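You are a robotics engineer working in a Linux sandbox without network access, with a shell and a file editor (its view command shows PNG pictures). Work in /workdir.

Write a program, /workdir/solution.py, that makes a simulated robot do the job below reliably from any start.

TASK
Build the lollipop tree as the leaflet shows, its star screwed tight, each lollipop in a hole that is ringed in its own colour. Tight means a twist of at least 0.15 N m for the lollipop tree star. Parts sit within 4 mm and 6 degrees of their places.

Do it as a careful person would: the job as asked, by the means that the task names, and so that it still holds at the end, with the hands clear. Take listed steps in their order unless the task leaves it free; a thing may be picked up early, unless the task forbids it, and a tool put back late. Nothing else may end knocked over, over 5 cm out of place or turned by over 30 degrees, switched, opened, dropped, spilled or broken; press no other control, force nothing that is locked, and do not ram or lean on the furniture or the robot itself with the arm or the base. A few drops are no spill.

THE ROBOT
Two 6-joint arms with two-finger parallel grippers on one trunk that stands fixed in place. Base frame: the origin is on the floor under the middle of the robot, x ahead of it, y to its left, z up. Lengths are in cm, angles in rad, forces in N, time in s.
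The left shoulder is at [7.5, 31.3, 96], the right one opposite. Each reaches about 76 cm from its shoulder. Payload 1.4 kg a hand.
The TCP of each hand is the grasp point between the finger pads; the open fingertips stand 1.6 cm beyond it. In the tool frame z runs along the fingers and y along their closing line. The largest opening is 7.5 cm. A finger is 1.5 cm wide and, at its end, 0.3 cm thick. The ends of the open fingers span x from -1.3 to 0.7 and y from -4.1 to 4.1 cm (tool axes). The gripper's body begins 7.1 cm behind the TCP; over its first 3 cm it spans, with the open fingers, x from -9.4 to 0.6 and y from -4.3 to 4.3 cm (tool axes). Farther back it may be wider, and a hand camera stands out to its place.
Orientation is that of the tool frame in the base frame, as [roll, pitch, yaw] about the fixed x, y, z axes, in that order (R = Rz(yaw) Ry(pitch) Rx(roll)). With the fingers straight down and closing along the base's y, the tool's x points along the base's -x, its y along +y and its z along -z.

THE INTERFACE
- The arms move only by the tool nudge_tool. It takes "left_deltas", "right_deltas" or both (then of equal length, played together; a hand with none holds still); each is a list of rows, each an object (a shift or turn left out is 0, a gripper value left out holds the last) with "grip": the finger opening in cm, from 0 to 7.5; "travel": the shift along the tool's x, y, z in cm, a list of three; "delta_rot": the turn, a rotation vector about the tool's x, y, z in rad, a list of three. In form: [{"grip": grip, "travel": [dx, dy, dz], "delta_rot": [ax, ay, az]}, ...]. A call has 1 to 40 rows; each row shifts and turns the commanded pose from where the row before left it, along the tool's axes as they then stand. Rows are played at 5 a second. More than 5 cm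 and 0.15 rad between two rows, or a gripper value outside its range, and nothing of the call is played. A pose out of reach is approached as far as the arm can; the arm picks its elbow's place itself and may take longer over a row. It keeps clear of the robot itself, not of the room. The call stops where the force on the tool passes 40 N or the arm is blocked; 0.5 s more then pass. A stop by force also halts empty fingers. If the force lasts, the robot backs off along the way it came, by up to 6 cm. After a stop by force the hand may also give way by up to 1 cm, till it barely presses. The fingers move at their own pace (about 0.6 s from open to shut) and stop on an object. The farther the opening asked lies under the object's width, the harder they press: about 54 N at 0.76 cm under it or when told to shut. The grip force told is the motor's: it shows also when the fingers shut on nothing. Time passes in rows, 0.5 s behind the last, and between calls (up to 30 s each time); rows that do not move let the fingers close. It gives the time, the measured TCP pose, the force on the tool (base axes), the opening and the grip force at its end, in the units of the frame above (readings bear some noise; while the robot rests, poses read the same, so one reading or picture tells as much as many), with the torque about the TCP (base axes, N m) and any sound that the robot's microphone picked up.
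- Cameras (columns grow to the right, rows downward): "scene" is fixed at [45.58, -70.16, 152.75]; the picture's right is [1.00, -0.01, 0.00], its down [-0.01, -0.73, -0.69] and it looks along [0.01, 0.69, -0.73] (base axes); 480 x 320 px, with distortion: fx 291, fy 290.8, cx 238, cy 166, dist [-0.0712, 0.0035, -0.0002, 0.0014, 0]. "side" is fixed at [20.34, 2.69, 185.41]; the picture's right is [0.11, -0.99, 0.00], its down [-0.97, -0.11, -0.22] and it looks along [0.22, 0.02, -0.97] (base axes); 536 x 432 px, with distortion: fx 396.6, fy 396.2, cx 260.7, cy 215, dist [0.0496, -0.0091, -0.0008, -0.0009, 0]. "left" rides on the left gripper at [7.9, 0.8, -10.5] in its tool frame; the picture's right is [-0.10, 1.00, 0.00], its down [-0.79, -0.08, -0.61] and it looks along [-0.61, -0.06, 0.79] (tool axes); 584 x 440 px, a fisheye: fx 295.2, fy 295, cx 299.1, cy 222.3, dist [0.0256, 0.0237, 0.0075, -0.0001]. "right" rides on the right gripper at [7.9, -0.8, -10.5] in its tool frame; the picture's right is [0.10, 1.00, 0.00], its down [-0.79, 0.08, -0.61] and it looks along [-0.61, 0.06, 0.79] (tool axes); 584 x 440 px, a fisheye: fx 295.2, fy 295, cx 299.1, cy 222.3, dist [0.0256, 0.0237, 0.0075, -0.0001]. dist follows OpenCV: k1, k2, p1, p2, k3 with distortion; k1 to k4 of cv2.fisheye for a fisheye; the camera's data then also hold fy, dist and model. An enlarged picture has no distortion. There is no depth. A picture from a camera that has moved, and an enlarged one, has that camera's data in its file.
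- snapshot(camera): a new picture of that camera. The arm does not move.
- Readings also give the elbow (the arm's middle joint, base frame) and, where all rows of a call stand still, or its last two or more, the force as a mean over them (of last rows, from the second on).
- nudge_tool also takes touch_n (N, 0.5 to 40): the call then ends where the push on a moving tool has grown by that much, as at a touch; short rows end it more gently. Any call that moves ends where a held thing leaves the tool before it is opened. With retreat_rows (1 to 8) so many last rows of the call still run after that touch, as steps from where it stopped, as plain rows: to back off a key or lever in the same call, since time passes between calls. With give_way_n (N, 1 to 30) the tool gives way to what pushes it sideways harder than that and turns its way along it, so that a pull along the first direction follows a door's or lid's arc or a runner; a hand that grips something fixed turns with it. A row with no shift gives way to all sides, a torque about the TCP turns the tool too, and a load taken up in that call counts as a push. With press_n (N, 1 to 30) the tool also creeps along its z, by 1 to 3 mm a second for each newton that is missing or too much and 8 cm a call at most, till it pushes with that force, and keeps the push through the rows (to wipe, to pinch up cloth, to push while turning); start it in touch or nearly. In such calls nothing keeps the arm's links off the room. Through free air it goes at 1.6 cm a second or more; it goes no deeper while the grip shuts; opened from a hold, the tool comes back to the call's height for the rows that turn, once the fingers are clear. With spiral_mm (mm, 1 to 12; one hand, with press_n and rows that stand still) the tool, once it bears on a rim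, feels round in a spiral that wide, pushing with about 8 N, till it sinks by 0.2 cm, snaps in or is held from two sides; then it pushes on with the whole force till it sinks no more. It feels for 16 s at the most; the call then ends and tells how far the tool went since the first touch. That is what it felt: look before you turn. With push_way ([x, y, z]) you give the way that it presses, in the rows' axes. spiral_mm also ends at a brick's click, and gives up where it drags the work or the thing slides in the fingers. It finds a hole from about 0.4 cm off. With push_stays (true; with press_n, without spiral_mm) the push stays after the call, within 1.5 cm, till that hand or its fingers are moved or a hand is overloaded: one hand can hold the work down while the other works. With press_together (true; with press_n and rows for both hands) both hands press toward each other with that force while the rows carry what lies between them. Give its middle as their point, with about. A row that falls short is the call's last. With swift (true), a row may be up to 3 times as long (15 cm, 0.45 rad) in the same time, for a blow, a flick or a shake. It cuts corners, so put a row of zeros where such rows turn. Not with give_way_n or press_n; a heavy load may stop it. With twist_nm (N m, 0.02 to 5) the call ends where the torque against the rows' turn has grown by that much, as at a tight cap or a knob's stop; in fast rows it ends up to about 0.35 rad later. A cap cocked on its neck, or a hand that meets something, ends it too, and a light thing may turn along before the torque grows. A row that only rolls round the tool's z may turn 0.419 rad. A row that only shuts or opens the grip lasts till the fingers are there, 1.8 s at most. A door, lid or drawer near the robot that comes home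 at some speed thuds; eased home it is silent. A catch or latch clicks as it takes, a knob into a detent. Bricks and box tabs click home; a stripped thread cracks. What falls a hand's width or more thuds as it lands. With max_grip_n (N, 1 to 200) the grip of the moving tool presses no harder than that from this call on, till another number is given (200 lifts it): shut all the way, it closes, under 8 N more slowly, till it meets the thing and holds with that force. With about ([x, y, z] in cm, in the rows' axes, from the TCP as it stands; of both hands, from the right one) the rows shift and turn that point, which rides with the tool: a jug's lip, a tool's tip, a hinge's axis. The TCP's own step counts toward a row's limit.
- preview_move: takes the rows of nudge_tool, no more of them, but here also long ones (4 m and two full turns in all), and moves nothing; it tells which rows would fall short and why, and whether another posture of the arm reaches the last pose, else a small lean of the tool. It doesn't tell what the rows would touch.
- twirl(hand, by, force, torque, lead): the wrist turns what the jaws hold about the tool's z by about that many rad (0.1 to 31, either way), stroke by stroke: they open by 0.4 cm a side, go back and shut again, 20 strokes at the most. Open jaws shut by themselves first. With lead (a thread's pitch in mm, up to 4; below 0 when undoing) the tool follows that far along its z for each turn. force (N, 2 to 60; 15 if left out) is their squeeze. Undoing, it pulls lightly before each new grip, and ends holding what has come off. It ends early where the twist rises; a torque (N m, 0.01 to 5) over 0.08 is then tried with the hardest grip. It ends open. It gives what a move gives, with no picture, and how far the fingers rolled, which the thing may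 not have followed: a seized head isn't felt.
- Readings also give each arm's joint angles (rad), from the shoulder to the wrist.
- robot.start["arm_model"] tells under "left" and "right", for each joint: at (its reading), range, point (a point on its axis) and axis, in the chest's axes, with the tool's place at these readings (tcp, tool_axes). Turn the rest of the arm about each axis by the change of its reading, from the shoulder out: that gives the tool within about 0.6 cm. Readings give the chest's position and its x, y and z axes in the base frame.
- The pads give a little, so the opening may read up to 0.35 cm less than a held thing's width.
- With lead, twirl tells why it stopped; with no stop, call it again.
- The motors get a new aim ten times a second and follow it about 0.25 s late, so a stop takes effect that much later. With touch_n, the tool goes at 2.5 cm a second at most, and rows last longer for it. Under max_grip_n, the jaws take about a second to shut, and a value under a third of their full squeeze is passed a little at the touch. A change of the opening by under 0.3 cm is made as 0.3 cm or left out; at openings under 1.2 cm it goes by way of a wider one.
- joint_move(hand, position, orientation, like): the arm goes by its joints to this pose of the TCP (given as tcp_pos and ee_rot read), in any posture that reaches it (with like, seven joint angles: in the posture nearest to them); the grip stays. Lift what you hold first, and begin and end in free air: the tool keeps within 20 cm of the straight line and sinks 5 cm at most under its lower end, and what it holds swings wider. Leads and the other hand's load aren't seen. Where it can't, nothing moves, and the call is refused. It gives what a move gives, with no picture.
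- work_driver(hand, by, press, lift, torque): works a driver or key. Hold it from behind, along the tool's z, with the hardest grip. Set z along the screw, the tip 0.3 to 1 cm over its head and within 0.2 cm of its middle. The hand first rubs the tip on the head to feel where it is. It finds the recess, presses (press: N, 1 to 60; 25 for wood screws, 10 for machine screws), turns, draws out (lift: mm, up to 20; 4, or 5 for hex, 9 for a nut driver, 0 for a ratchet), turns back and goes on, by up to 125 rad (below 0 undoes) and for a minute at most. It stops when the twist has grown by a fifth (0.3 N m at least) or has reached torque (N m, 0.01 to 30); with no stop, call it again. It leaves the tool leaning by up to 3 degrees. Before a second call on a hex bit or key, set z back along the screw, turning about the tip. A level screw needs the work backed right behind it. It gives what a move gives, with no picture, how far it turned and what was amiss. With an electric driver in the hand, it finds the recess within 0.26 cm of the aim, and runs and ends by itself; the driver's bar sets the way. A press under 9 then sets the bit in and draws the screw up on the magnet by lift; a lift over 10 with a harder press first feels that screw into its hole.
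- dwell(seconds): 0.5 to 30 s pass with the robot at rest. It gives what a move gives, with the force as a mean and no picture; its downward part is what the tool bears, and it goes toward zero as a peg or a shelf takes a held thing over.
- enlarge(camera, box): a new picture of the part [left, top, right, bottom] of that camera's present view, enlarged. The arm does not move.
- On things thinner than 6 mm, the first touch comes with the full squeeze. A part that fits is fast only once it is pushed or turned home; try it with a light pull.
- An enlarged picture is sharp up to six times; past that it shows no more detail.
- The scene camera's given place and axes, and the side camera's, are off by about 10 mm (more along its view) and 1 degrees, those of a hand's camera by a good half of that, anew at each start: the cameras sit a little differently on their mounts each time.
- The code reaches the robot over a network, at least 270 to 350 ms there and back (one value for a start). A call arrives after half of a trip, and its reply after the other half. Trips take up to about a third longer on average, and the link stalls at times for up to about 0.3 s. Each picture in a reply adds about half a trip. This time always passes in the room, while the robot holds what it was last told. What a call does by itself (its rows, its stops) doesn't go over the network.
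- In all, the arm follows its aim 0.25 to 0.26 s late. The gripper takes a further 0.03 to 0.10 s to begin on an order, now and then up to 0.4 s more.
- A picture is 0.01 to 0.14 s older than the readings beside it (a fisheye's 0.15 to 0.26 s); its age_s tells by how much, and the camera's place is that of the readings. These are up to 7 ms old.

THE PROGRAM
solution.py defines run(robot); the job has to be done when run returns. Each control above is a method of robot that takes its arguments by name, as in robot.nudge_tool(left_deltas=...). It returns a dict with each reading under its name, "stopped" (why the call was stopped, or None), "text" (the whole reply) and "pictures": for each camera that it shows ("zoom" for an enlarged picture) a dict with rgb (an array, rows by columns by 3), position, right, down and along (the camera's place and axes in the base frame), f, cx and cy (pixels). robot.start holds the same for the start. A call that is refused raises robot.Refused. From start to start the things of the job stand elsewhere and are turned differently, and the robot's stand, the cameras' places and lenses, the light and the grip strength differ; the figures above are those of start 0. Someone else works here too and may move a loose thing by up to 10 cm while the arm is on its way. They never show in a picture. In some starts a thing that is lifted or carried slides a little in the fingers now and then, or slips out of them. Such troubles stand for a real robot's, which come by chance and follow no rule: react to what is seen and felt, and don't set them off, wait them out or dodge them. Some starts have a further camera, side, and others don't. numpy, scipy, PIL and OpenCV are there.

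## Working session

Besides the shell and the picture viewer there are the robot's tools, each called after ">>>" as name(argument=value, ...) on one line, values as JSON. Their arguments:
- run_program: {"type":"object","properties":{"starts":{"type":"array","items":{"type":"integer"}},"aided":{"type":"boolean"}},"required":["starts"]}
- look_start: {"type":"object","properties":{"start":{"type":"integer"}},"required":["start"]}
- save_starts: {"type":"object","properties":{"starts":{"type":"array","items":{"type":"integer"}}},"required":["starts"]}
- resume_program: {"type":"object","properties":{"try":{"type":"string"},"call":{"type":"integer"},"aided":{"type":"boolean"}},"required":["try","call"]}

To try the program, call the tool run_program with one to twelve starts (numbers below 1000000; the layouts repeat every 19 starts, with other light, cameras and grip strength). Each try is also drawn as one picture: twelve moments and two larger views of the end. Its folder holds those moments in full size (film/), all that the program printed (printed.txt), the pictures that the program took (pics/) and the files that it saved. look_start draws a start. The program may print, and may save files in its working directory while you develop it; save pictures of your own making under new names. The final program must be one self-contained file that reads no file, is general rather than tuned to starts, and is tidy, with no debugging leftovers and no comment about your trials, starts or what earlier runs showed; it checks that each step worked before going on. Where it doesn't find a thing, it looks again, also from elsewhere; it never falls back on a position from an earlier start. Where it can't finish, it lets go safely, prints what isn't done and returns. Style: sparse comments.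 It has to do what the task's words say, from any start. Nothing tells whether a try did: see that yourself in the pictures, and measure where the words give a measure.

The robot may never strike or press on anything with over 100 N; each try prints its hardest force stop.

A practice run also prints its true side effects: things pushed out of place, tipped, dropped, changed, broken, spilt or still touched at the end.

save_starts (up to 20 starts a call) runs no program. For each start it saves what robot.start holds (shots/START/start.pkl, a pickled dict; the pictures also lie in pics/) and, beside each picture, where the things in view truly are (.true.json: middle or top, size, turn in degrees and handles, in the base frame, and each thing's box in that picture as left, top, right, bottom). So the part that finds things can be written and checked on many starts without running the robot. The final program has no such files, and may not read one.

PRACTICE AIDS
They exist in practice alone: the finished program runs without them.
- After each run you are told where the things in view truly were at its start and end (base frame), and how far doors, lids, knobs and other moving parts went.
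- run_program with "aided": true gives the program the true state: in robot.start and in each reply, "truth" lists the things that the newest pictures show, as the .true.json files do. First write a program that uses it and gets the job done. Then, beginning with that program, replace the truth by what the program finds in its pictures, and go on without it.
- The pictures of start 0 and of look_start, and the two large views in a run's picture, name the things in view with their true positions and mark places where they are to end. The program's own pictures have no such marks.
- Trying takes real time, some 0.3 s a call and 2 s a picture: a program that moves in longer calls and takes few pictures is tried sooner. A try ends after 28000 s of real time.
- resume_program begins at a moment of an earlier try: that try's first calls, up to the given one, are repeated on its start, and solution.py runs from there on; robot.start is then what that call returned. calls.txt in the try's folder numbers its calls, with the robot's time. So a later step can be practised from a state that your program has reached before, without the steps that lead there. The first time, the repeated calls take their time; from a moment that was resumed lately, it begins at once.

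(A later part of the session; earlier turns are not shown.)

```bash
cd /workdir; cat dev/p7.py dev/p8.py dev/p8a.py dev/e5.py dev/e4.py dev/e3.py tl.py t.py sh.py
```

```text
# ---------------------------------------------------------------- handling

SQUEEZE = {'lollipop': 35, 'trunk': 200, 'tier': 200, 'bead': 35, 'star': 35}


class Hands(Planner):
    def sight(self, arm, thing, more=np.zeros((0, 3)), margin=2.2):
        view = arm.zoom(np.r_[carry(thing.T, FILLING[thing.kind][:, :3]), more], margin)
        other = self.other(arm)
        view.others = other.body(other.q)[0]
        return view

    def spot(self, arm, thing, views, doubt=1.0):
        """Corrects a thing's pose from a new picture, which joins the views; False if it isn't there."""
        views.append(self.sight(arm, thing))
        spread = doubt * np.array([0.25, 0.25, 0.25, 0.06, 0.06, 0.1 if SYMMETRY[thing.kind] < 5 else 1e-3])
        rolls = [0, 0.5, -0.5] if thing.kind == 'trunk' and len(views) == 1 else [0]
        T, quality = max((fit(views, thing.pieces, thing.T @ turn(Z, roll), spread, pivot=pose(MIDDLE[thing.kind] * Z)) for roll in rolls),
                         key=lambda result: result[1])
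        LOG('   spot', thing.name, at(T) - at(thing.T), np.degrees(rotvec(T @ inv(thing.T))), 'q', quality); SHOT(views[-1], 'spot', (thing.pieces, T))  #D
        if quality > 0.4:
            thing.T = T
        return quality > 0.4

    def check_hold(self, arm, view=None):
        """Measures how the load sits in the hand."""
        thing = arm.load
        view = view or self.sight(arm, thing)
        expected = view.tool @ inv(arm.hold)
        T, quality = fit([view], thing.pieces, expected, [0.2, 0.1, 0.2, 0.08, 0.15, 0.08], pivot=arm.hold @ pose(arm.grasp.point))
        LOG('   hold', thing.name, at(inv(view.tool) @ T), axis(inv(view.tool) @ T), 'moved', at(inv(view.tool) @ T) - at(inv(arm.hold)), np.degrees(angle(axis(T), axis(expected))), 'q', quality); SHOT(view, 'hold', (thing.pieces, T))  #D
        if quality < 0.25:
            raise Trouble(f'the {thing.name} is not in the hand')
        arm.hold = inv(T) @ view.tool
        thing.T = arm.T @ inv(arm.hold)

    def take(self, arm, thing, grasp, G, opening, views):
        """Closes the hand, which stands back from the grasp, on the thing."""
        bias = pose(at(arm.fk(arm.aim)) - at(arm.T))
        arm.slide(bias @ thing.T @ G @ pose(-2.5 * Z), 6, width=max(opening, 4))
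        if not self.spot(arm, thing, views, 0.5):
            return False
        bias = arm.settle(thing.T @ G @ pose(-2.5 * Z), grasp.point, 0.15, 3)
        arm.grip(opening)
        arm.slide(bias @ thing.T @ G, 3)
        arm.settle(thing.T @ G, grasp.point, 0.12, 2)
        LOG('   take', arm.name, grasp.zone, 'off', at(inv(thing.T @ G) @ arm.T), np.degrees(rotvec(inv(thing.T @ G) @ arm.T)))  #D
        width = arm.grip(0, SQUEEZE[thing.kind])
        LOG('   width', width, grasp.width, arm.robot.last[arm.name + '_finger_force'])  #D
        if not -0.45 < width - grasp.width < 0.3:
            arm.grip(opening)
            arm.slide(arm.fk(arm.aim) @ pose(-BACK * Z))
            return False
        hold = inv(thing.T) @ arm.T
        if thing.holder:
            thing.holder.load = None
        thing.holder, arm.load, arm.grasp, arm.hold = arm, thing, grasp, hold
        return True

    def let_go(self, arm, spare, back=5.0):
        if arm.load:
            arm.load.holder, arm.load = None, None
        arm.grip(max(arm.width + spare, 1.3))
        arm.slide(arm.fk(arm.aim) @ pose(-back * Z), 5)

    def pick(self, thing, outlook):
        for _ in range(3):
            cost, arm, grasp, G, opening = self.best_pick(thing, outlook)
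            LOG('pick', thing.name, cost, arm.name, grasp.zone, at(thing.T), 'axis in tool', axis(inv(G)), opening)  #D
            self.park(self.other(arm))
            planned, views = thing.T @ G, []
            self.go(arm, arm.ik(planned @ pose(-BACK * Z)), 5.0)
            if not self.spot(arm, thing, views):
                raise Trouble(f'the {thing.name} is not where it was')
            change = inv(planned) @ thing.T @ G
            if norm(at(change)) < 0.5 and norm(rotvec(change)) < 0.1:
                break
        if not self.take(arm, thing, grasp, G, opening, views):
            raise Trouble(f'the {thing.name} was missed')
        arm.slide(pose(4 * Z) @ arm.fk(arm.aim), 4)
        self.check_hold(arm)

    def hand_over(self, giver, outlook):
        thing, taker = giver.load, self.other(giver)
        self.park(taker)
        q, grasp, G = self.best_meeting(giver, outlook)
        LOG('hand over', thing.name, 'to', taker.name, grasp.zone, 'axis in tool', axis(inv(G)), at(giver.fk(q)))  #D
        self.go(giver, q)
        self.go(taker, taker.ik(thing.T @ G @ pose(-BACK * Z)), 5.0)
        views = []
        if not (self.spot(taker, thing, views) and self.take(taker, thing, grasp, G, grasp.width + 1.6, views)):
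            raise Trouble(f'the {thing.name} was missed')
        self.let_go(giver, 1.2)
        self.check_hold(taker)
        self.park(giver)

    def best_setting(self, arm, places):
        """Cost, number of the place and tool pose for setting the load down as it is held."""
        T, cost = self.settings(arm, arm.load, [arm.hold], arm.width, places)
        cost = cost[..., 0] + 0.1 * np.nan_to_num(np.abs(arm.ik(T[:, :, 0]) - arm.q).max(-1))
        place, spin = np.unravel_index(np.argmin(cost), cost.shape)
        return cost[place, spin], place, T[place, spin, 0]



# ---------------------------------------------------------------- joining

class Joint:
    """Leads an arm's load to a mouth: a hole's rim or a peg's top, with z up."""

    def __init__(self, arm, mouth):
        self.arm, self.thing = arm, arm.load
        self.entry = pose(ENTRY[self.thing.kind] * Z)
        self.bias = at(arm.fk(arm.aim)) - at(arm.T)
        self.face(mouth)

    def face(self, mouth):
        M = inv(mouth) @ self.thing.T
        yaw = np.arctan2(M[1, 0] - M[0, 1], M[0, 0] + M[1, 1])
        self.mouth = mouth @ turn(Z, yaw - wrap(yaw, PI / 2) * (SYMMETRY[self.thing.kind] == 4))

    @property
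    def tip(self):
        return at(inv(self.mouth) @ self.thing.T @ self.entry)

    def tool(self, point, tilt=0 * Z):
        return self.mouth @ pose(point) @ turn(tilt) @ inv(self.entry) @ self.arm.hold

    def move(self, point, tilt=0 * Z, speed=2.5, **options):
        self.arm.slide(pose(self.bias) @ self.tool(point, tilt), speed, **options)
        LOG('      to', np.array(point), 'tip', self.tip, 'tilt', np.degrees(rotvec(inv(self.mouth) @ self.thing.T)), 'F', self.arm.force)  #D
        return self.tip

    def correct(self, miss, share):
        self.bias = self.bias - share * self.mouth[:3, :3] @ miss

    def hover(self, point, tilt=0 * Z, within=0.12, tries=3):
        for _ in range(tries):
            miss = self.move(point, tilt) - point
            if norm(miss[:2]) < within and abs(miss[2]) < 0.25:
                break
            self.correct(miss, 0.6)

    def drop_in(self, offset):
        """Tries to slip the load's tip in by lowering it straight."""
        for _ in range(3):
            self.hover(offset + 0.4 * Z, tries=2)
            tip = self.move(offset - 0.8 * Z, speed=1.5)
            if tip[2] < -0.4:
                return True
            self.correct((tip - offset) * [1, 1, 0], 0.5)
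        return False

    def corner_in(self, corner, offset):
        """Dips one corner of a square joint in, slides it home along the diagonal and straightens up."""
        tilt = np.cross(Z, unit(corner)) * (0.18 if self.thing.kind == 'trunk' else -0.15)
        self.hover(offset - 0.25 * corner + 0.85 * Z, tilt, 0.15, 2)
        self.move(offset - 0.25 * corner - 0.5 * Z, tilt, 1.5)
        self.move(offset + 0.45 * corner - 0.7 * Z, tilt, 1.2)
        self.move(offset + 0.1 * corner - 1.2 * Z, speed=1.5)
        return self.tip[2] < -0.55


class Fitter(Hands):
    def marks(self, upper):
        """What can be seen of the tree's base or of its upper part, in the base's frame."""
        if not upper:
            return ring_pieces(BASE_HOLES, self.ring_colours)
        return ring_pieces(TIER_HOLES + BODY * Z, ['pink'] * 4) + [('steel', tube(0.3, ROD - 0.9, ROD, 12))]

    def locate(self, view, upper, mouth):
        spread = [0.25, 0.25, 0.12, 0.025, 0.025, 0.05] if upper else [0.25, 0.25, 0.12, 0.008, 0.008, 0.015]
        tree, quality = fit([view], self.marks(upper), self.base, spread, pivot=pose(mouth * [1, 1, 0]))
        LOG('   tree', carry(tree, [mouth])[0] - carry(self.base, [mouth])[0], np.degrees(rotvec(tree @ inv(self.base))), 'q', quality); SHOT(view, 'tree', (self.marks(upper), tree), (view.arm.load.pieces, view.arm.load.T))  #D
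        return tree

    def line_up(self, joint, mouth, height):
        """Hovers over a mouth, given in the base's frame, and measures both the load and the tree."""
        arm, upper = joint.arm, mouth[2] > 0 and joint.thing.kind != 'tier'
        joint.move(height * Z, speed=4)
        near = np.array([p.mean(0) for _, p in self.marks(upper)])
        view = self.sight(arm, joint.thing, carry(self.base, near[norm((near - mouth)[:, :2]) < 9.5]), 1.5)
        self.check_hold(arm, view)
        joint.face(self.locate(view, upper, mouth) @ pose(mouth))

    def seat(self, arm, mouth, T):
        thing = arm.load
        self.park(self.other(arm))
        self.go(arm, arm.ik(pose(RISE[thing.kind] * Z) @ T))
        joint = Joint(arm, self.base @ pose(mouth))
        lead = (ROD - SHAFT) * (thing.kind == 'tier')
        for attempt in range(4):
            self.line_up(joint, mouth, lead + 0.9)
            offset = 0 * Z
            if SYMMETRY[thing.kind] == 4:
                if lead:
                    joint.hover((lead + 0.5) * Z)
                corners = brick([-1, 1], [-1, 1], [0])
                tilts = [np.cross(Z, unit(c)) * (0.18 if thing.kind == 'trunk' else -0.15) for c in corners]
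                cost = self.trial(arm, np.array([joint.tool(0 * Z, t) for t in tilts]), [(0 * Z, 0, arm.width), (Z, 0, arm.width)], [thing])
                LOG('   corners', cost)  #D
                entered = joint.corner_in(corners[np.argmin(cost)], offset)
            else:
                entered = joint.drop_in(offset)
            if entered:
                joint.move(-(SUNK[thing.kind] + 0.5) * Z)
                thing.placed = True
                self.let_go(arm, 0.8)
                thing.T = joint.mouth @ pose(-(SUNK[thing.kind] + ENTRY[thing.kind]) * Z)
                self.spot(arm, thing, [])
                LOG('   left', joint.tip, axis(thing.T), TRUTH(arm.robot, thing))  #D
                return True
        return False


# ---------------------------------------------------------------- the star

PLATE = [g for g in GRASPS['star'] if g.zone == 'plate' and g.finish < NEVER]
NOTCH = 2 * PI / NOTCHES


class Turner(Fitter):
    def best_stroke(self, star):
        """Arm, grasp, its pose on the star and the number of notches for the next clockwise stroke."""
        T = star.T @ spins(NOTCHES)[:, None] @ np.array([g.G for g in PLATE])
        cost = np.array([self.trial(arm, T, [(0 * Z, 0, 2.7), (0 * Z, 2.5, 4), (0 * Z, BACK, 5)], [star]) for arm in self.arms])
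        reach = sweeps(cost)
        onward = reach.max((0, 2))
        onward = np.maximum(onward, np.roll(onward, NOTCHES // 2))
        options = [(n + 0.8 * min(onward[spin - n], onward[spin - n - 1], onward[spin - n + 1]) - 2 * PLATE[k].finish, a, k, spin, n)
                   for a, k, spin in itertools.product((0, 1), range(len(PLATE)), (0, NOTCHES // 2)) for n in range(1, reach[a, spin, k] + 1)]
        if not options:
            raise Trouble('the star is out of reach')
        _, a, k, spin, n = max(options)
        return self.arms[a], PLATE[k], spins(NOTCHES)[spin] @ PLATE[k].G, n

    def stroke(self, arm, notches, press):
        star = arm.load
        start, bias = star.T, pose(at(arm.fk(arm.aim)) - at(arm.T) - press * Z)
        for k in range(0, notches, 4):
            ks = np.arange(k + 1, min(k + 4, notches) + 1)
            path = arm.ik(bias @ start @ turn(Z, -ks * NOTCH) @ arm.hold)
            arm.play(list(path), 0.7)
            LOG('      turn', ks[-1] * 7.5, 'at', at(inv(self.base) @ star.T), np.degrees(rotvec(inv(start) @ star.T)), 'w', arm.width, 'M', arm.torque, 'F', arm.force)
            if arm.width > 1.3: return True
        return False
def run(robot):
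    t=REVIVE(f'/workdir/runs/021_start4/at72.pkl',robot,Turner);x=t.things[3];mouth=ROD*Z
    P=[t.base@pose(mouth)];o=t.outlook(x,P)
    t.pick(x,o)
    for k in range(3):
        c,_,T=t.best_setting(x.holder,P);LOG('setting',c,o[x.holder].min())
        if c<8 and x.holder.grasp.finish<NEVER:break
        t.hand_over(x.holder,o)
    a=x.holder;t.park(t.other(a));t.go(a,a.ik(pose(2.2*Z)@T));SAVE(f'at{CALLS[0]}',(t,))
    j=Joint(a,t.base@pose(mouth));t.line_up(j,mouth,.9);j.hover(.3*Z,within=.08,tries=4);j.move(-.4*Z,speed=1.5);j.move(-.9*Z,speed=1.5);t.check_hold(a)
    SAVE(f'at{CALLS[0]}',(t,))
    t.stroke(a,12,0);t.check_hold(a);t.let_go(a,1.6);t.spot(a,x,[]);LOG('star',at(inv(t.base)@x.T),axis(x.T))
    SAVE(f'at{CALLS[0]}',(t,))
def run(robot):
    robot=Spy(robot);t=Room(robot);a=t.arms[0];t.fixtures=[block((18,-90,0),(120,90,92))]
    T=pose([50,20,99])@turn(Z,-.2)@turn(Y,PI-.7);q0=a.ik(T);LOG(q0);t.go(a,q0)
    out=[]
    def rec(tag): out.append((tag,robot.clock,a.aim.copy(),a.motors.copy(),a.force.copy()))
    rec('go')
    for k in range(5): a.read(robot.dwell(seconds=.5*(k+1)));rec('dwell')
    for st,n in (.001,6),(.003,3):
        for d in [1]*n+[-1]*2*n+[1]*n:
            a.play([a.aim+d*st]);rec(f'step{st}')
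    rng=np.random.default_rng(1)
    for k in range(8):
        g=q0+rng.normal(0,.01,6)
        a.play([g+x*.002*np.ones(6) for x in (6,6,-5,-5,4,4,-3,-3,2,2,-1,-1,0)]);rec('dither')
    for k in range(8):
        g=pose(rng.normal(0,.2,3))@T
        a.play([a.ik(pose(2*Z)@g),a.ik(pose(2*Z)@g)],.3);a.play([a.ik(g)],.05);rec('down')
    SAVE('out',out)
def run(robot):
    t=Table(Spy(robot));t.survey()
import os,glob,sys;os.environ['OFF']='1';exec(open('lib.py').read())
from PIL import Image
BX={0:48,1:43,2:53,3:48,4:48,5:43,6:38,7:48,8:38,9:43,10:38,11:43,13:48,14:48,15:48,16:43,17:43,18:43}
def nominal(s): s%=19;return np.array([BX[s],{2:-3}.get(s,7 if s in(1,3,5,6,7,14,17,18) else 2),77.2])
def tdir(x):
    t,y=np.radians([x['tilt'],x['yaw']]);return np.array([np.sin(t)*np.cos(y),np.sin(t)*np.sin(y),np.cos(t)])
SETS=[0,1,2,5,9,10,11,14,17]
def ortho(vs,z,xs,ys,img=lambda v:v.smooth):
    P=np.stack([*np.meshgrid(xs,ys,indexing='ij'),np.full((len(xs),len(ys)),z)],-1)
    L=[]
    for a in {v.arm for v in vs}:
        own=[v for v in vs if v.arm is a]
        free=ndimage.binary_erosion(np.max([v.rgb.mean(-1) for v in own],0)>.5*a.white.mean(),iterations=3).astype(np.float32)
        for v in own:
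            px=v.project(P);o=v.sample(img(v),px);o[(v.sample(free,px)<.99)|(v.ray(px)[...,2]>-.5)]=np.nan;L.append(o)
    return np.array(L)
def draw(v,pieces,T,im=None,reach=.1,s=1):
    if im is None: im=cv2.resize(v.rgb,None,fx=s,fy=s)
    p,n,px,w=edges(v,pieces,T,reach)
    for a,b in zip(v.project(carry(T,p)),w):
        cv2.circle(im,tuple(int(round((c+.5)*s-.5)) for c in a),1,(0,255,0) if b>.25 else (255,0,0),-1)
    return im
def mont(ims,n,name='a.png',size=None):
    if size: ims=[cv2.resize(i,size,interpolation=cv2.INTER_AREA) for i in ims]
    ims=list(ims)+[np.zeros_like(ims[0])]*(-len(ims)%n)
    Image.fromarray(np.vstack([np.hstack(ims[k:k+n]) for k in range(0,len(ims),n)])).save(name)
def tri(vs,pxs):
    D=[v.ray(np.array(p,float)) for v,p in zip(vs,pxs)];M=[np.eye(3)-np.outer(d,d) for d in D]
    return np.linalg.solve(sum(M),sum(m@at(v.T) for m,v in zip(M,vs)))
def getset(s):
    A,V,tr,T=LOAD(f'cal/cal{s}.pkl');vs=[v for t,v in V if t!='tips']
    for v in vs:v.place()
    return A,vs,tr,T,T@pose(-nominal(s)-[.7,0,0])
def check(things,tr,W):
    tr=list(tr)
    for t in things:
        if t is None: print('  MISSING');continue
        T=inv(W)@t.T;c=at(T)+axis(T)*{'lollipop':-3.1,'trunk':6.4,'tier':1.55,'bead':1.3,'star':2.7}[t.kind]
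        m=[x for x in tr if t.name.split()[0] in x['name'] and norm(c-x['centre'])<4]
        e=c-m[0]['centre'] if m else None;tl=np.degrees(angle(axis(T),Z))
        if m: tr.remove(m[0])
        if e is None or norm(e)>.8 or abs(tl-m[0]['tilt'])>8 or getattr(t,'quality',1)<.35: print('  ',t.name,c,'err',e,'tilt',round(tl),m and m[0]['tilt'],'q',round(getattr(t,'quality',1),2),getattr(t,'n',''))
    print('  unmatched',[(x['name'],x['centre']) for x in tr])
import warnings;warnings.filterwarnings('ignore')
ALL=[s for s in range(19) if os.path.exists(f'sv/{s}.pkl')]
def getsv(s):
    t,tr=LOAD(f'sv/{s}.pkl');return t,tr,t.base@pose(-nominal(s)-[.7,0,0])
PAL=np.array([(220,30,30),(255,140,0),(0,180,0),(30,60,255),(140,50,200),(255,150,200),(0,200,200),(255,255,0),(170,120,50),(220,190,140),(255,255,255),(90,110,130),(140,140,140),(30,30,30),(90,50,10),(0,0,0)],np.uint8)
def crop(v,p,r,im=None,n=200):
    E=frame(at(v.T),p-at(v.T),axis(v.T,0));d=norm(p-at(v.T));g=np.linspace(-r,r,n)
    px=v.project(carry(E,np.stack([*np.meshgrid(g,g),np.full((n,n),d)],-1)))
    return v.sample(v.rgb if im is None else im,px)
def nearest(vs,p,k):
    ok=[v for v in vs if v.sample(unhidden(v),v.project(p[None]))[0]>.5 and (p-at(v.T))@axis(v.T)>0]
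    return sorted(ok,key=lambda v:norm(at(v.T)-p))[:k]
def tpos(tr,W,name): return [carry(W,[x['centre']])[0] for x in tr if name in x['name']]
exec(open('tl.py').read())
print({k:len(v) for k,v in GRASPS.items()})
DEPTH=2.0
def places_of(t,x):
    if x.kind=='lollipop':
        if x.colour=='pink':
            tier=[y for y in t.things if y.kind=='tier'][0];H=carry(tier.T,TIER_HOLES);D=1.6
        else: H=carry(t.base,BASE_HOLES)[[c==x.colour for c in t.ring_colours]];D=2
        P=pose(H+(TIP-D)*Z)
        return [p for p in P if not any(y.placed and norm(at(y.T)-at(p))<1 for y in t.things)]
    return [t.base@pose({'trunk':0,'tier':BODY,'bead':BODY+HUB,'star':BODY+HUB+BEAD}[x.kind]*Z)]
for s in map(int,sys.argv[1:]):
    t,tr=LOAD(f'st/{s}.pkl');t.__class__=Planner
    print('SET',s,at(t.base))
    for x in list(t.things):
        t0=time.time();P=places_of(t,x);P=[max(P,key=lambda p:p[0,3])]
        o=t.outlook(x,P);t1=time.time();b=t.best_pick(x,o);t2=time.time()
        if b[0]>=NEVER: print('  ',x.name,at(inv(t.base)@x.T),axis(x.T),'NO PICK',[round(c.min(),1) for c in o.values()])
        else:
            _,arm,g,G,w=b;k=GRASPS[x.kind].index(g)
            print(f'   {x.name:16s}',at(inv(t.base)@x.T).round(0),axis(x.T).round(1),f'{b[0]:.1f}',arm.name,g.zone,round(np.degrees(angle(axis(G),-Z))),'open',round(w-g.width,1),f'look {o[arm][k]:.1f}',[round(float(c.min()),1) for c in o.values()],f't {t1-t0:.1f} {t2-t1:.1f}')
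        x.T=P[0];x.placed=True
import sys,glob,cv2,numpy as np
# sh.py run from to [size] [cols]
r=glob.glob(f'runs/{sys.argv[1]}*')[0];a,b=int(sys.argv[2]),int(sys.argv[3]);n=int(sys.argv[4]) if len(sys.argv)>4 else 400;c=int(sys.argv[5]) if len(sys.argv)>5 else 4
I=[cv2.resize(cv2.imread(f),(n,n),interpolation=cv2.INTER_AREA) for f in sorted(glob.glob(r+'/dbg/*.jpg')) if a<=int(f.split('/')[-1][:4])<=b]
c=min(c,len(I));I+=[I[0]*0]*(-len(I)%c);cv2.imwrite('a.png',np.vstack([np.hstack(I[k:k+c]) for k in range(0,len(I),c)]))
```

```bash
cd /workdir; cat dev/p2a.py dev/p2b.py dev/p2c.py
```

```text
# ---------------------------------------------------------------- colours

TONES = {'red': (1.05, -0.4, -1.0), 'orange': (1.2, 0.04, -0.55), 'green': (-0.03, 0.63, -0.8), 'blue': (-1.06, 0.03, -0.65),
         'purple': (-0.3, -0.46, -0.75), 'pink': (0.27, -0.39, -0.3), 'teal': (-0.84, 0.41, -0.65), 'yellow': (1.27, 0.48, -0.4),
         'wood': (0.6, 0.12, -0.5), 'table': (0.4, 0.08, -0.35), 'white': (0.001, 0, -0.1), 'mat': (-0.16, 0.02, -0.65),
         'steel': (0.02, 0, -0.7), 'dark': (0.001, 0, -1.7), 'brown': (1.4, 0.3, -1.4)}


def unlike(tone, colour, shade=0.0):
    """How far tones are from a colour, in steps of its usual spread; strong colours may lie in shade."""
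    u, v, light = TONES[colour]
    full = np.hypot(u, v)
    along, across = (tone[..., 0] * u + tone[..., 1] * v) / full, (tone[..., 1] * u - tone[..., 0] * v) / full
    slack = 1 + shade * min(full, 1) * np.clip(light - tone[..., 2], 0, 1.5)
    return np.sqrt(((along - full) / (0.08 + 0.17 * full)) ** 2 + (across / (0.06 + 0.06 * full)) ** 2 + ((tone[..., 2] - light) / 0.4) ** 2) / slack


COLOURS = list(TONES)
SHADES = np.stack(np.meshgrid(np.arange(-2, 2.5, 0.03), np.arange(-1.2, 1.2, 0.03), np.arange(-3, 0.8, 0.1), indexing='ij'), -1)
ODDITY = np.stack([unlike(SHADES.astype(np.float32), name) for name in COLOURS])
PALETTE = np.where(ODDITY.min(0) < 3.5, ODDITY.argmin(0), len(COLOURS)).astype(np.uint8)


def colours(view):
    """For each pixel the number of its colour."""
    def nearest():
        index = np.rint((view.tone - SHADES[0, 0, 0]) / (SHADES[1, 1, 1] - SHADES[0, 0, 0])).astype(int)
        return PALETTE[tuple(np.moveaxis(index.clip(0, np.array(PALETTE.shape) - 1), -1, 0))]

    return view.kept('colours', nearest)


def painted(view, colour):
    return view.kept(colour, lambda: colours(view) == COLOURS.index(colour))


def unhidden(view):
    """1 where no hand is in the way."""
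    def mask():
        image = np.ones(view.rgb.shape[:2], np.uint8)
        hands = np.r_[spheres(view.tool, hand(view.width)), view.others]
        hands = hands[norm(hands[:, :3] - at(view.T)) > hands[:, 3] + 2.5]
        hands = hands[(hands[:, :3] - at(view.T)) @ axis(view.T) > 1]
        for px, radius in zip(view.project(hands[:, :3]), view.f[0] * (1.1 * hands[:, 3] + 0.3) / norm(hands[:, :3] - at(view.T))):
            cv2.circle(image, tuple(px.astype(int).tolist()), int(radius), 0, -1)
        dark = (view.tone[..., 2] < -1.0) & (norm(view.tone[..., :2]) < 0.3)
        return cv2.erode(((image > 0) | ~dark).astype(np.uint8), np.ones((3, 3), np.uint8))

    return view.kept('unhidden', mask)


# ---------------------------------------------------------------- the parts' shapes

def plate(corners, half):
    return np.array([[x, y, z] for x, z in corners for y in (-half, half)])


def square(side, z0, z1):
    return brick([-side / 2, side / 2], [-side / 2, side / 2], [z0, z1])


def star_pieces(middle=3.26, reach=2.28, notch=1.08, half=0.56):
    rim = [(r * np.sin(k * PI / 5), middle + r * np.cos(k * PI / 5)) for k in range(10) for r in [notch if k % 2 else reach]]
    return [plate([rim[k - 1], rim[k], rim[k + 1], (0, middle)], half) for k in range(0, 10, 2)]


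def ring_pieces(holes, colours):
    return [(colour, hole + circle(32, 1.05)) for hole, colour in zip(holes, colours)]


BALL, STICK, NECK, TIP = 1.3, 0.225, 2.1, 7.45
PEG, SQUARE, BODY, SHAFT, ROD = 1.6, 1.38, 7.75, 10.75, 14.35
DISC, HUB, BEAD = 1.85, 3.05, 2.6
TIER_HOLES = circle(4, 4.6, DISC, PI / 4)
GLOBE = np.vstack([circle(20, np.cos(a), np.sin(a), a) for a in np.linspace(-1.45, 1.45, 13)])
SHAPES = {
    'lollipop': [(None, 1.29 * GLOBE), ('', tube(0.38, -NECK, -1.2, 12)), ('white', tube(STICK, -TIP, -NECK, 12))],
    'trunk': [('wood', square(SQUARE, -PEG, 0)), ('wood', tube(1.5, 0, BODY)), ('wood', square(SQUARE, BODY, SHAFT)),
              ('steel', tube(0.3, SHAFT, ROD, 12))],
    'tier': ring_pieces(TIER_HOLES, ['pink'] * 4),
    'bead': [('teal', tube(1.4, 0, BEAD))],
    'star': [('yellow', tube(1.4, 0, 1.5))] + [('yellow', p) for p in star_pieces()],
}


def silhouette(view, pieces, T):
    """Points on a shape's outline in its own frame, the outward direction there in the picture, and their pieces."""
    M = inv(frame(at(view.T), at(T) - at(view.T))) @ T
    flatten = lambda points: (lambda c: c[:, :2] / c[:, 2:] * M[2, 3])(carry(M, points))
    loops = []
    for _, points in pieces:
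        order = cv2.convexHull(flatten(points).astype(np.float32), returnPoints=False)[:, 0]
        loops.append(points[np.r_[order, order[0]]])
    rims = [flatten(loop) for loop in loops]
    found = []
    for k, (loop, rim) in enumerate(zip(loops, rims)):
        way = np.r_[0, np.cumsum(norm(np.diff(rim, axis=0)))]
        marks = np.arange(0.05, way[-1] - 0.05, max(0.15, way[-1] / 100))
        here, ahead = (np.stack([np.interp(s, way, c) for c in loop.T], 1) for s in (marks, marks + 0.01))
        free = np.full(len(here), pieces[k][0] != '')
        for other in rims[:k] + rims[k + 1:]:
            out = unit(np.diff(other, axis=0)) @ [[0, -1], [1, 0]]
            free &= ((flatten(here)[:, None] - other[:-1]) * out).sum(-1).max(1) > 0.06
        found.append((here[free], ahead[free], np.full(free.sum(), k)))
    here, ahead, piece = map(np.concatenate, zip(*found))
    return here, unit(view.project(carry(T, ahead)) - view.project(carry(T, here))) @ [[0, -1], [1, 0]], piece


def edges(view, pieces, T, reach):
    """For each outline point that can be seen, the nearest fitting edge within reach cm and how sure it is."""
    points, normal, piece = silhouette(view, pieces, T)
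    px = view.project(carry(T, points))
    scale = view.f[0] / norm(carry(T, points) - at(view.T))
    half = int(np.clip(2 * reach * np.median(scale), 4, 80))
    steps = np.arange(-half - 4, half + 5) / 2
    line = px[:, None] + normal[:, None] * steps[:, None]
    rgb, tone = view.sample(view.smooth, line, 1.0), view.sample(view.tone, line, -9.0)
    odd = np.zeros(tone.shape[:2])
    for k in set(piece):
        odd[piece == k] = unlike(tone[piece == k], pieces[k][0], 1.0)
    slope = norm(rgb[:, 6:-2] - rgb[:, 2:-6]) / (norm(rgb).mean(1, keepdims=True) + 40)
    inner, outer = odd[:, :-8], odd[:, 8:]
    dark = view.sample(unhidden(view), line) < 0.5
    peak = slope >= ndimage.maximum_filter1d(slope, 3, axis=1)
    peak[:, [0, -1]] = False
    fits = peak * np.tanh(slope / 0.12) * np.exp(-(inner / 3) ** 4) * np.clip(0.35 + (outer - inner) / 2, 0, 1) * ~dark[:, 8:]
    row, best = np.arange(len(px)), np.argmax(fits * np.exp(-0.5 * (steps[4:-4] * 2 / half) ** 2), 1).clip(1, 2 * half - 1)
    a, b, c = (slope[row, best + k] for k in (-1, 0, 1))
    shift = steps[4:-4][best] + np.clip((a - c) / (4 * (a - 2 * b + c) - 1e-9), -0.25, 0.25)
    shown = ~dark[:, half] & ~dark[:, half + 8] | (fits[row, best] > 0.3)
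    return [v[shown] for v in (points, normal / scale[:, None], px + normal * shift[:, None], fits[row, best])]


def fit(views, pieces, T, spread, reaches=(0.7, 0.6, 0.45, 0.35, 0.25, 0.15, 0.1), pivot=np.eye(4)):
    """The pose near T whose outline suits the views, and the share of the outline that lies on edges.

    spread is the doubt about T along and about the axes of the pivot, a frame fixed in the shape."""
    start, back = T @ pivot, inv(pivot)
    x = np.zeros(6 + 2 * len(views))
    sway = np.r_[spread, np.full(2 * len(views), 0.04)]
    for reach in reaches:
        sets = [edges(view, pieces, T, reach) for view in views]
        sure = np.concatenate([s[3] for s in sets])
        if not len(sure):
            return T, 0.0

        def miss(x):
            M = start @ twist(x) @ back
            return np.concatenate([((v.project(carry(M, p)) - px) * n).sum(1) + unit(n) @ x[6 + 2 * k:8 + 2 * k]
                                   for k, (v, (p, n, px, _)) in enumerate(zip(views, sets))])

        r = miss(x)
        J = np.stack([(miss(x + d) - r) / 1e-4 for d in np.eye(len(x)) * 1e-4], 1)
        step = np.zeros(len(x))
        for width in (reach, reach / 2, reach / 3, reach / 4):
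            weight = sure / (1 + ((r + J @ step) / width) ** 2) ** 2 / (0.05 + reach / 3) ** 2
            step = -np.linalg.solve(J.T * weight @ J + np.diag(sway ** -2), J.T * weight @ r + x / sway ** 2)
        x += step
        T = start @ twist(x) @ back
    return T, float(np.sum((sure > 0.25) & (np.abs(r + J @ step) < 0.08)) / (len(sure) + 5))


# ---------------------------------------------------------------- finding the parts

SWEETS = ['red', 'orange', 'green', 'blue', 'purple', 'pink']
PAINT = {'trunk': 'wood', 'tier': 'white', 'bead': 'teal', 'star': 'yellow'}
MIDDLE = {'lollipop': 0, 'trunk': BODY / 2, 'tier': DISC, 'bead': BEAD / 2, 'star': 2.3}


class Thing:
    def __init__(self, kind, T, colour=None):
        self.kind, self.T, self.colour = kind, T, colour or PAINT[kind]
        self.name = f'{colour} {kind}' if colour else kind
        self.pieces = [(self.colour if c is None else c, points) for c, points in SHAPES[kind]]
        self.holder, self.placed = None, False

    @property
    def middle(self):
        return at(self.T) + MIDDLE[self.kind] * axis(self.T)

    def showing(self, views):
        """The nearest views that show this thing's colour where it is taken to be."""
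        def shows(view):
            patch = view.project(carry(frame(self.middle, self.middle - at(view.T)), circle(8, 0.7)))
            return np.mean((unlike(view.sample(view.tone, patch), self.colour) < 2.5) * view.sample(unhidden(view), patch)) > 0.4

        return sorted([v for v in views if norm(at(v.T) - self.middle) < 55 and shows(v)], key=lambda v: norm(at(v.T) - self.middle))[:6]


def woodiness(view):
    def grade():
        u, v = view.tone[..., 0], view.tone[..., 1]
        return np.clip((u - 0.42) / 0.13, 0, 1) * (u < 0.9) * (np.abs(v - 0.2 * u) < 0.09)

    return view.kept('woodiness', grade)


class Census:
    """For each cell of a box of space, the share of the views that show each colour there."""
    STEP = 0.6

    def __init__(self, views, low, high):
        self.low, self.views = np.array(low), views
        axes = [np.arange(a, b, self.STEP, dtype=np.float32) for a, b in zip(low, high)]
        cells = np.stack(grid(*axes), 1)
        counts = np.zeros((len(COLOURS) + 2, len(cells)), np.float32)
        for view in views:
            near = np.flatnonzero(norm(cells - at(view.T)) < 48)
            px = np.rint(view.project(cells[near]))
            clear = view.sample(unhidden(view), px) > 0.5
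            near, px = near[clear], px[clear]
            counts[view.sample(colours(view), px).astype(int), near] += 1
            counts[-1, near] += view.sample(woodiness(view), px)
        self.shares = (counts / np.maximum(counts[:-1].sum(0) + 0.5, 3)).reshape([-1] + [len(a) for a in axes])

    def share(self, colour):
        return self.shares[-1 if colour == 'wood' else COLOURS.index(colour)]

    def peaks(self, colour, least, apart, most):
        level = ndimage.gaussian_filter(self.share(colour), 1.0, mode='constant')
        tops = np.argwhere((level > least) & (level == ndimage.maximum_filter(level, 3)))
        found = []
        for point in tops[np.argsort(-level[tuple(tops.T)])] * self.STEP + self.low:
            if len(found) < most and all(norm(point - p) > apart for p in found):
                found.append(point)
        return found

    def filled(self, colour, points):
        return ndimage.map_coordinates(self.share(colour), np.moveaxis((points - self.low) / self.STEP, -1, 0), order=1).mean(-1)


def stick_direction(views, colour, ball, ways):
    """Of the given directions from the ball, the one in which the views show a stick."""
    score = np.zeros(len(ways))
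    for view in views:
        def ridge():
            blue = np.log(view.smooth[..., 2])
            crest = cv2.morphologyEx(blue, cv2.MORPH_TOPHAT, cv2.getStructuringElement(cv2.MORPH_ELLIPSE, (15, 15)))
            return cv2.GaussianBlur(np.clip(crest / 0.3, 0, 1) * (norm(view.tone[..., :2]) < 0.3), (0, 0), 1.2)

        shaft = view.project(ball + ways[:, None] * np.linspace(NECK + 0.2, TIP - 0.2, 14)[:, None])
        length = np.sin(angle(ways, ball - at(view.T)))
        score += view.sample(view.kept('ridge', ridge), shaft).mean(1) * np.minimum(2 * length, 1)
        score += 0.3 * view.sample(painted(view, colour), view.project(ball + 1.8 * ways)) * (length > 0.75)
    return ways[np.argmax(score)]


def round_spots(view, colour):
    """Where balls of a colour would be that look like the round spots of this view."""
    def search():
        mask = ndimage.binary_fill_holes(cv2.morphologyEx(painted(view, colour), cv2.MORPH_CLOSE, np.ones((3, 3))) > 0)
        depth = cv2.distanceTransform(mask.astype(np.uint8), cv2.DIST_L2, cv2.DIST_MASK_PRECISE)
        peaks = np.argwhere((depth > 4) & (depth == cv2.dilate(depth, np.ones((11, 11)))))[:, ::-1]
        spots = []
        for px in peaks:
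            E = frame(at(view.T), view.ray(px))
            cone = np.linspace(0.5, 1.7, 31) * depth[px[1], px[0]] / view.f[0]
            rays = unit(circle(24)[:, None] * cone[:, None] + Z)
            line = view.project(carry(E, rays))
            inside = view.sample(mask.astype(np.float32), line) > 0.5
            end = inside.argmin(1)
            good = ~inside.all(1) & (end > 0) & (view.sample(unhidden(view), line[np.arange(24), (end + 4).clip(0, 30)]) > 0.5)
            rim, weight = rays[np.arange(24), end], good * 1.0
            for _ in range(6):
                m = np.linalg.lstsq(rim * weight[:, None], weight, rcond=None)[0]
                radius = np.arccos(1 / max(norm(m), 1 + 1e-6))
                off = angle(rim, m) / radius - 1
                weight = good / (1 + (off / 0.05) ** 2)
            centre = carry(E, [unit(m) * BALL / np.sin(radius)])[0]
            if (good & (np.abs(off) < 0.08)).sum() >= 13 and all(angle(centre - at(E), s - at(E)) > radius for s in spots):
                spots.append(centre)
        return carry(inv(view.T), np.reshape(spots, (-1, 3)))

    return carry(view.T, view.kept('spots ' + colour, search))


def find_balls(views, colour):
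    """Centres of balls that at least two views agree on, each with those views."""
    spots = [(v, p) for v in views for p in round_spots(v, colour) if norm(p - at(v.T)) < 60]
    if not spots:
        return []
    centres, eyes = np.array([p for _, p in spots]), np.array([at(v.T) for v, _ in spots])
    rays, far = unit(centres - eyes), norm(centres - eyes)[:, None, None]
    lengthwise = rays[:, :, None] * rays[:, None]
    trust = (np.eye(3) - lengthwise) / (0.1 + 0.004 * far) ** 2 + lengthwise / (0.002 * far ** 2 + 0.02 * far) ** 2
    blend = lambda w: np.linalg.solve(np.tensordot(w, trust, 1), np.tensordot(w, trust @ centres[..., None], 1))[..., 0]
    free, found = np.ones(len(spots), bool), []
    i, j = np.triu_indices(len(spots))
    guesses = blend(np.eye(len(spots))[i] + np.eye(len(spots))[j])
    off = guesses[:, None] - centres
    misfit = np.einsum('gsi,sij,gsj->gs', off, trust, off)
    while True:
        gain = np.maximum(10 - misfit, 0) * free
        members = gain[np.argmax(gain.sum(1))] > 0
        if gain.sum(1).max() < 13:
            return found
        ball = blend(members * 1.0)
        if np.median(far[members, 0, 0] / norm(ball - eyes[members])) < 1.2:
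            found.append((ball, [spots[k][0] for k in np.flatnonzero(members)]))
        free &= ~members


def lollipop_at(views, colour, ball, shown, ways):
    near = [v for v in views if norm(at(v.T) - ball) < 48]
    thing = Thing('lollipop', frame(ball, -stick_direction(near, colour, ball, ways)), colour)
    shown = sorted(shown, key=lambda v: norm(at(v.T) - ball))[:5]
    thing.T, thing.quality = fit(shown, thing.pieces, thing.T, [0.3, 0.3, 0.3, 0.05, 0.05, 1e-3], (0.3, 0.15, 0.1))
    return thing


def best_fit(kind, views, guesses):
    """The thing at the best of the guessed poses after fitting, or None."""
    best = None
    for T in guesses:
        thing = Thing(kind, T)
        shown = thing.showing(views)
        if len(shown) >= 2:
            thing.T, thing.quality = fit(shown, thing.pieces, T, [0.4] * 3 + [0.12, 0.12, 0.3], (0.5, 0.4, 0.3, 0.2, 0.15, 0.1))
            LOG('      guess', kind, thing.middle, axis(thing.T), thing.quality) if OFF == '2' else 0  #D
            if thing.quality > (best.quality if best else 0.25):
                best = thing
    return best


def trunk_likeness(views, T):
    """How well the views show the edges of a trunk's body, square ends and rod at each of the poses."""
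    along = np.array([0.5, 2.2, 3.9, 5.6, 7.3, -0.9, 8.4, 9.3, 10.2, 11.6, 12.6, 13.6])
    radius = np.array([1.5] * 5 + [0.8] * 4 + [0.3] * 3)
    offsets = np.stack([np.maximum(radius - 0.4, 0), radius + 0.4], 1)[:, None] * np.array([[1], [-1]])
    spine = at(T)[:, None] + along[:, None] * axis(T)[:, None]
    score, weight = np.zeros(spine.shape[:2]), np.zeros(spine.shape[:2])
    for view in views:
        k = np.flatnonzero((norm(spine[:, 3] - at(view.T)) < 45) & (view.sample(unhidden(view), view.project(spine[:, 3])) > 0.5))
        if len(k):
            across = np.cross(axis(T)[k], unit(spine[k, 3] - at(view.T)))
            px = view.project(spine[k])[:, :, None, None]
            px = px + (view.project(spine[k] + unit(across)[:, None])[:, :, None, None] - px) * offsets[..., None]
            inner, outer = np.moveaxis(view.sample(view.tone, px), -2, 0)
            suits = np.where(along[:, None] > SHAFT, inner[..., 0] < 0.3, (unlike(inner, 'wood') < 2) & (inner[..., 0] > outer[..., 0]))
            seen = view.sample(unhidden(view), px[:, :, 0, 0]) * np.clip(norm(across) * 4 - 1, 0, 1)[:, None]
            score[k] += seen * (suits * np.tanh(norm((inner - outer) * [1, 1, 0.4]) / 0.12)).mean(-1)
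            weight[k] += seen
    parts = [score[:, k].sum(1) / (weight[:, k].sum(1) + 3) + 0.02 for k in (np.s_[:5], np.s_[5:9], np.s_[9:])]
    return np.prod(parts, 0) ** (1 / 3)


def find_trunk(census, floor):
    """The trunk, standing or lying."""
    random = np.random.default_rng(0)
    cells = np.argwhere(census.share('wood').max(2) > 0.3) * census.STEP + census.low[:2]
    core = np.vstack([circle(3, 0.7, z) for z in np.linspace(1, BODY - 1, 4)])
    guesses = []
    for ways, heights, most in ([Z], (1.0, 1.8), 1500), (circle(48), (1.1,), 12000):
        spots = np.vstack([np.c_[cells, np.full(len(cells), floor + z)] for z in heights])
        T = np.concatenate([frame(spots - BODY / 2 * way * [1, 1, 0], way) for way in ways])
        fill = census.filled('wood', carry(T, core))
        T = T[np.argsort(-fill)[:min(most, (fill > 0.25).sum())]]
        T = T[np.argsort(-trunk_likeness(census.views, T))[:15]]
        for size in (0.4, 0.3, 0.2, 0.15) if len(T) else ():
            tries = T[:, None] @ twist(np.r_[[np.zeros(6)], random.normal(0, size, (30, 6)) * [1, 1, 1.5, 0.15, 0.15, 0]])
            score = trunk_likeness(census.views, tries.reshape(-1, 4, 4)).reshape(len(T), -1)
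            T = tries[np.arange(len(T)), score.argmax(1)]
        guesses += list(zip(score.max(1), T)) if len(T) else []
    LOG('      trunk', [(round(g[0], 2), at(g[1]), axis(g[1])) for g in sorted(guesses, key=lambda g: -g[0])[:30:14]]) if OFF == '2' else 0  #D
    best = [T for score, T in sorted(guesses, key=lambda g: -g[0])[:1] if score > 0.3]
    return best_fit('trunk', census.views, [T @ turn(Z, roll) for T in best for roll in np.arange(3) * PI / 6])


def extents(view, colour, point):
    """Directions across the view, and how far the coloured patch at the point reaches in each."""
    steps = np.arange(-5.5, 5.5, 0.1)
    plane = np.stack([*np.meshgrid(steps, steps), np.zeros((len(steps),) * 2)], -1)
    E = frame(point, point - at(view.T))
    px = view.project(carry(E, plane))
    tone = view.sample(view.tone, px) * [1, 1, 0] + np.multiply(TONES[colour], Z)
    labels = ndimage.label(ndimage.binary_opening(unlike(tone, colour) < 2.3))[0]
    middle = np.bincount(labels[norm(plane) < 1.2], minlength=2)[1:]
    patch = labels == middle.argmax() + 1
    if not middle.max():
        return np.zeros((0, 4))
    cut = ndimage.binary_dilation(view.sample(unhidden(view), px) < 0.5, iterations=3, border_value=1)[patch]
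    reach = plane[patch] @ circle(16).T
    return np.c_[circle(16) @ E[:3, :3].T, reach.max(0) + 0.1][~cut[reach.argmax(0)]]


def find_small(census, kind):
    """The bead or the star, in any attitude."""
    thing = Thing(kind, pose())
    corners = np.vstack([p[::len(p) // 32 + 1] for _, p in thing.pieces]) - MIDDLE[kind] * Z
    turns = (frame([0, 0, 0], directions(300))[:, None] @ turn(Z, np.arange(0, PI, PI / 10 if kind == 'star' else 4))).reshape(-1, 4, 4)
    guesses = []
    for point in census.peaks(thing.colour, 0.3, 4, 3):
        views = Thing(kind, pose(point - MIDDLE[kind] * Z)).showing(census.views)
        seen = np.vstack([extents(v, thing.colour, point) for v in views] + [np.zeros((0, 4))])
        if len(seen) < 20:
            continue
        ways = seen[:, :3]
        short = seen[:, 3] - (carry(turns, corners) @ ways.T).max(1)
        weight = np.ones_like(short)
        for _ in range(4):
            shift = np.linalg.solve(ways.T * weight[:, None] @ ways + 0.01 * np.eye(3), ((weight * short) @ ways)[..., None])[..., 0]
            weight = 1 / (1 + ((short - shift @ ways.T) / 0.2) ** 2)
        guesses += [pose(point + shift[k]) @ turns[k] @ pose(-MIDDLE[kind] * Z) for k in np.argsort(-weight.sum(1))[:2]]
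        guesses += [pose(point + shift[np.argmax(weight.sum(1))] - BEAD / 2 * Z)] * (kind == 'bead')
    thing = best_fit(kind, census.views, guesses)
    if thing and kind == 'bead' and axis(thing.T)[2] < 0:
        thing.T = thing.T @ pose(BEAD * Z) @ turn(X, PI)
    return thing


def fit_rings(views, T, holes, spread, limits=(1.0, 0.3, 0.15)):
    """The pose near T at which the holes suit the rings in the views, and how many rings were matched."""
    sights = []
    for view in views:
        points = carry(T, holes)
        scale = view.f[0] / norm(points - at(view.T))
        marks = ring_marks(view, min(2.6 * scale.max(), 150))
        if marks:
            sights.append((view, np.array([m[0] for m in marks]), scale))
    start, x, count = T, np.zeros(6), 0
    for limit in limits:
        pairs = []
        for view, px, scale in sights:
            gap = norm(view.project(carry(T, holes))[:, None] - px) / scale[:, None]
            seen = gap.min(1) < limit
            pairs.append((view, holes[seen], px[gap.argmin(1)[seen]], scale[seen, None]))
        count = sum(len(p[1]) for p in pairs)
        miss = lambda x: np.concatenate([((v.project(carry(start @ twist(x), h)) - px) / s).ravel() / 0.03 for v, h, px, s in pairs] + [x / spread])
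        x = least_squares(miss, x, loss='soft_l1').x
        T = start @ twist(x)
    return T, count


def find_tier(views, level):
    """The tier from its pink rings, which lie near the given height."""
    guesses = []
    for view in views:
        marks = [m[0] for m in ring_marks(view, 37) if min(m[1], key=m[1].get) == 'pink' and view.ray(m[0])[2] < -0.4]
        for a, b, c in itertools.permutations(view.on_level(np.reshape(marks, (-1, 2)), level), 3):
            if abs(norm(a - c) - 9.2) < 1.3 and norm((a + c) / 2 + np.cross(Z, a - c) / 2 - b) < 1:
                guesses.append(frame((a + c) / 2 - DISC * Z, Z, a - c) @ turn(Z, PI / 4))
    guesses = np.reshape(guesses, (-1, 4, 4))
    while len(guesses):
        alike = norm(at(guesses)[:, None] - at(guesses)) < 1.5
        best = np.argmax(alike.sum(1))
        near = sorted([v for v in views if v.sample(painted(v, 'pink'), v.project(carry(guesses[best], TIER_HOLES + 0.6 * X))).sum() > 1.5],
                      key=lambda v: norm(at(v.T) - at(guesses[best])))[:5]
        T, count = fit_rings(near, guesses[best], TIER_HOLES, [1, 1, 1, 0.1, 0.1, 0.2], (1.5, 0.7, 0.5))
        LOG('      tier', at(T), axis(T), count, len(near)) if OFF == '2' else 0  #D
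        if count >= 6 and axis(T)[2] > 0.9:
            return Thing('tier', T)
        guesses = guesses[~alike[best]]
    return None
```

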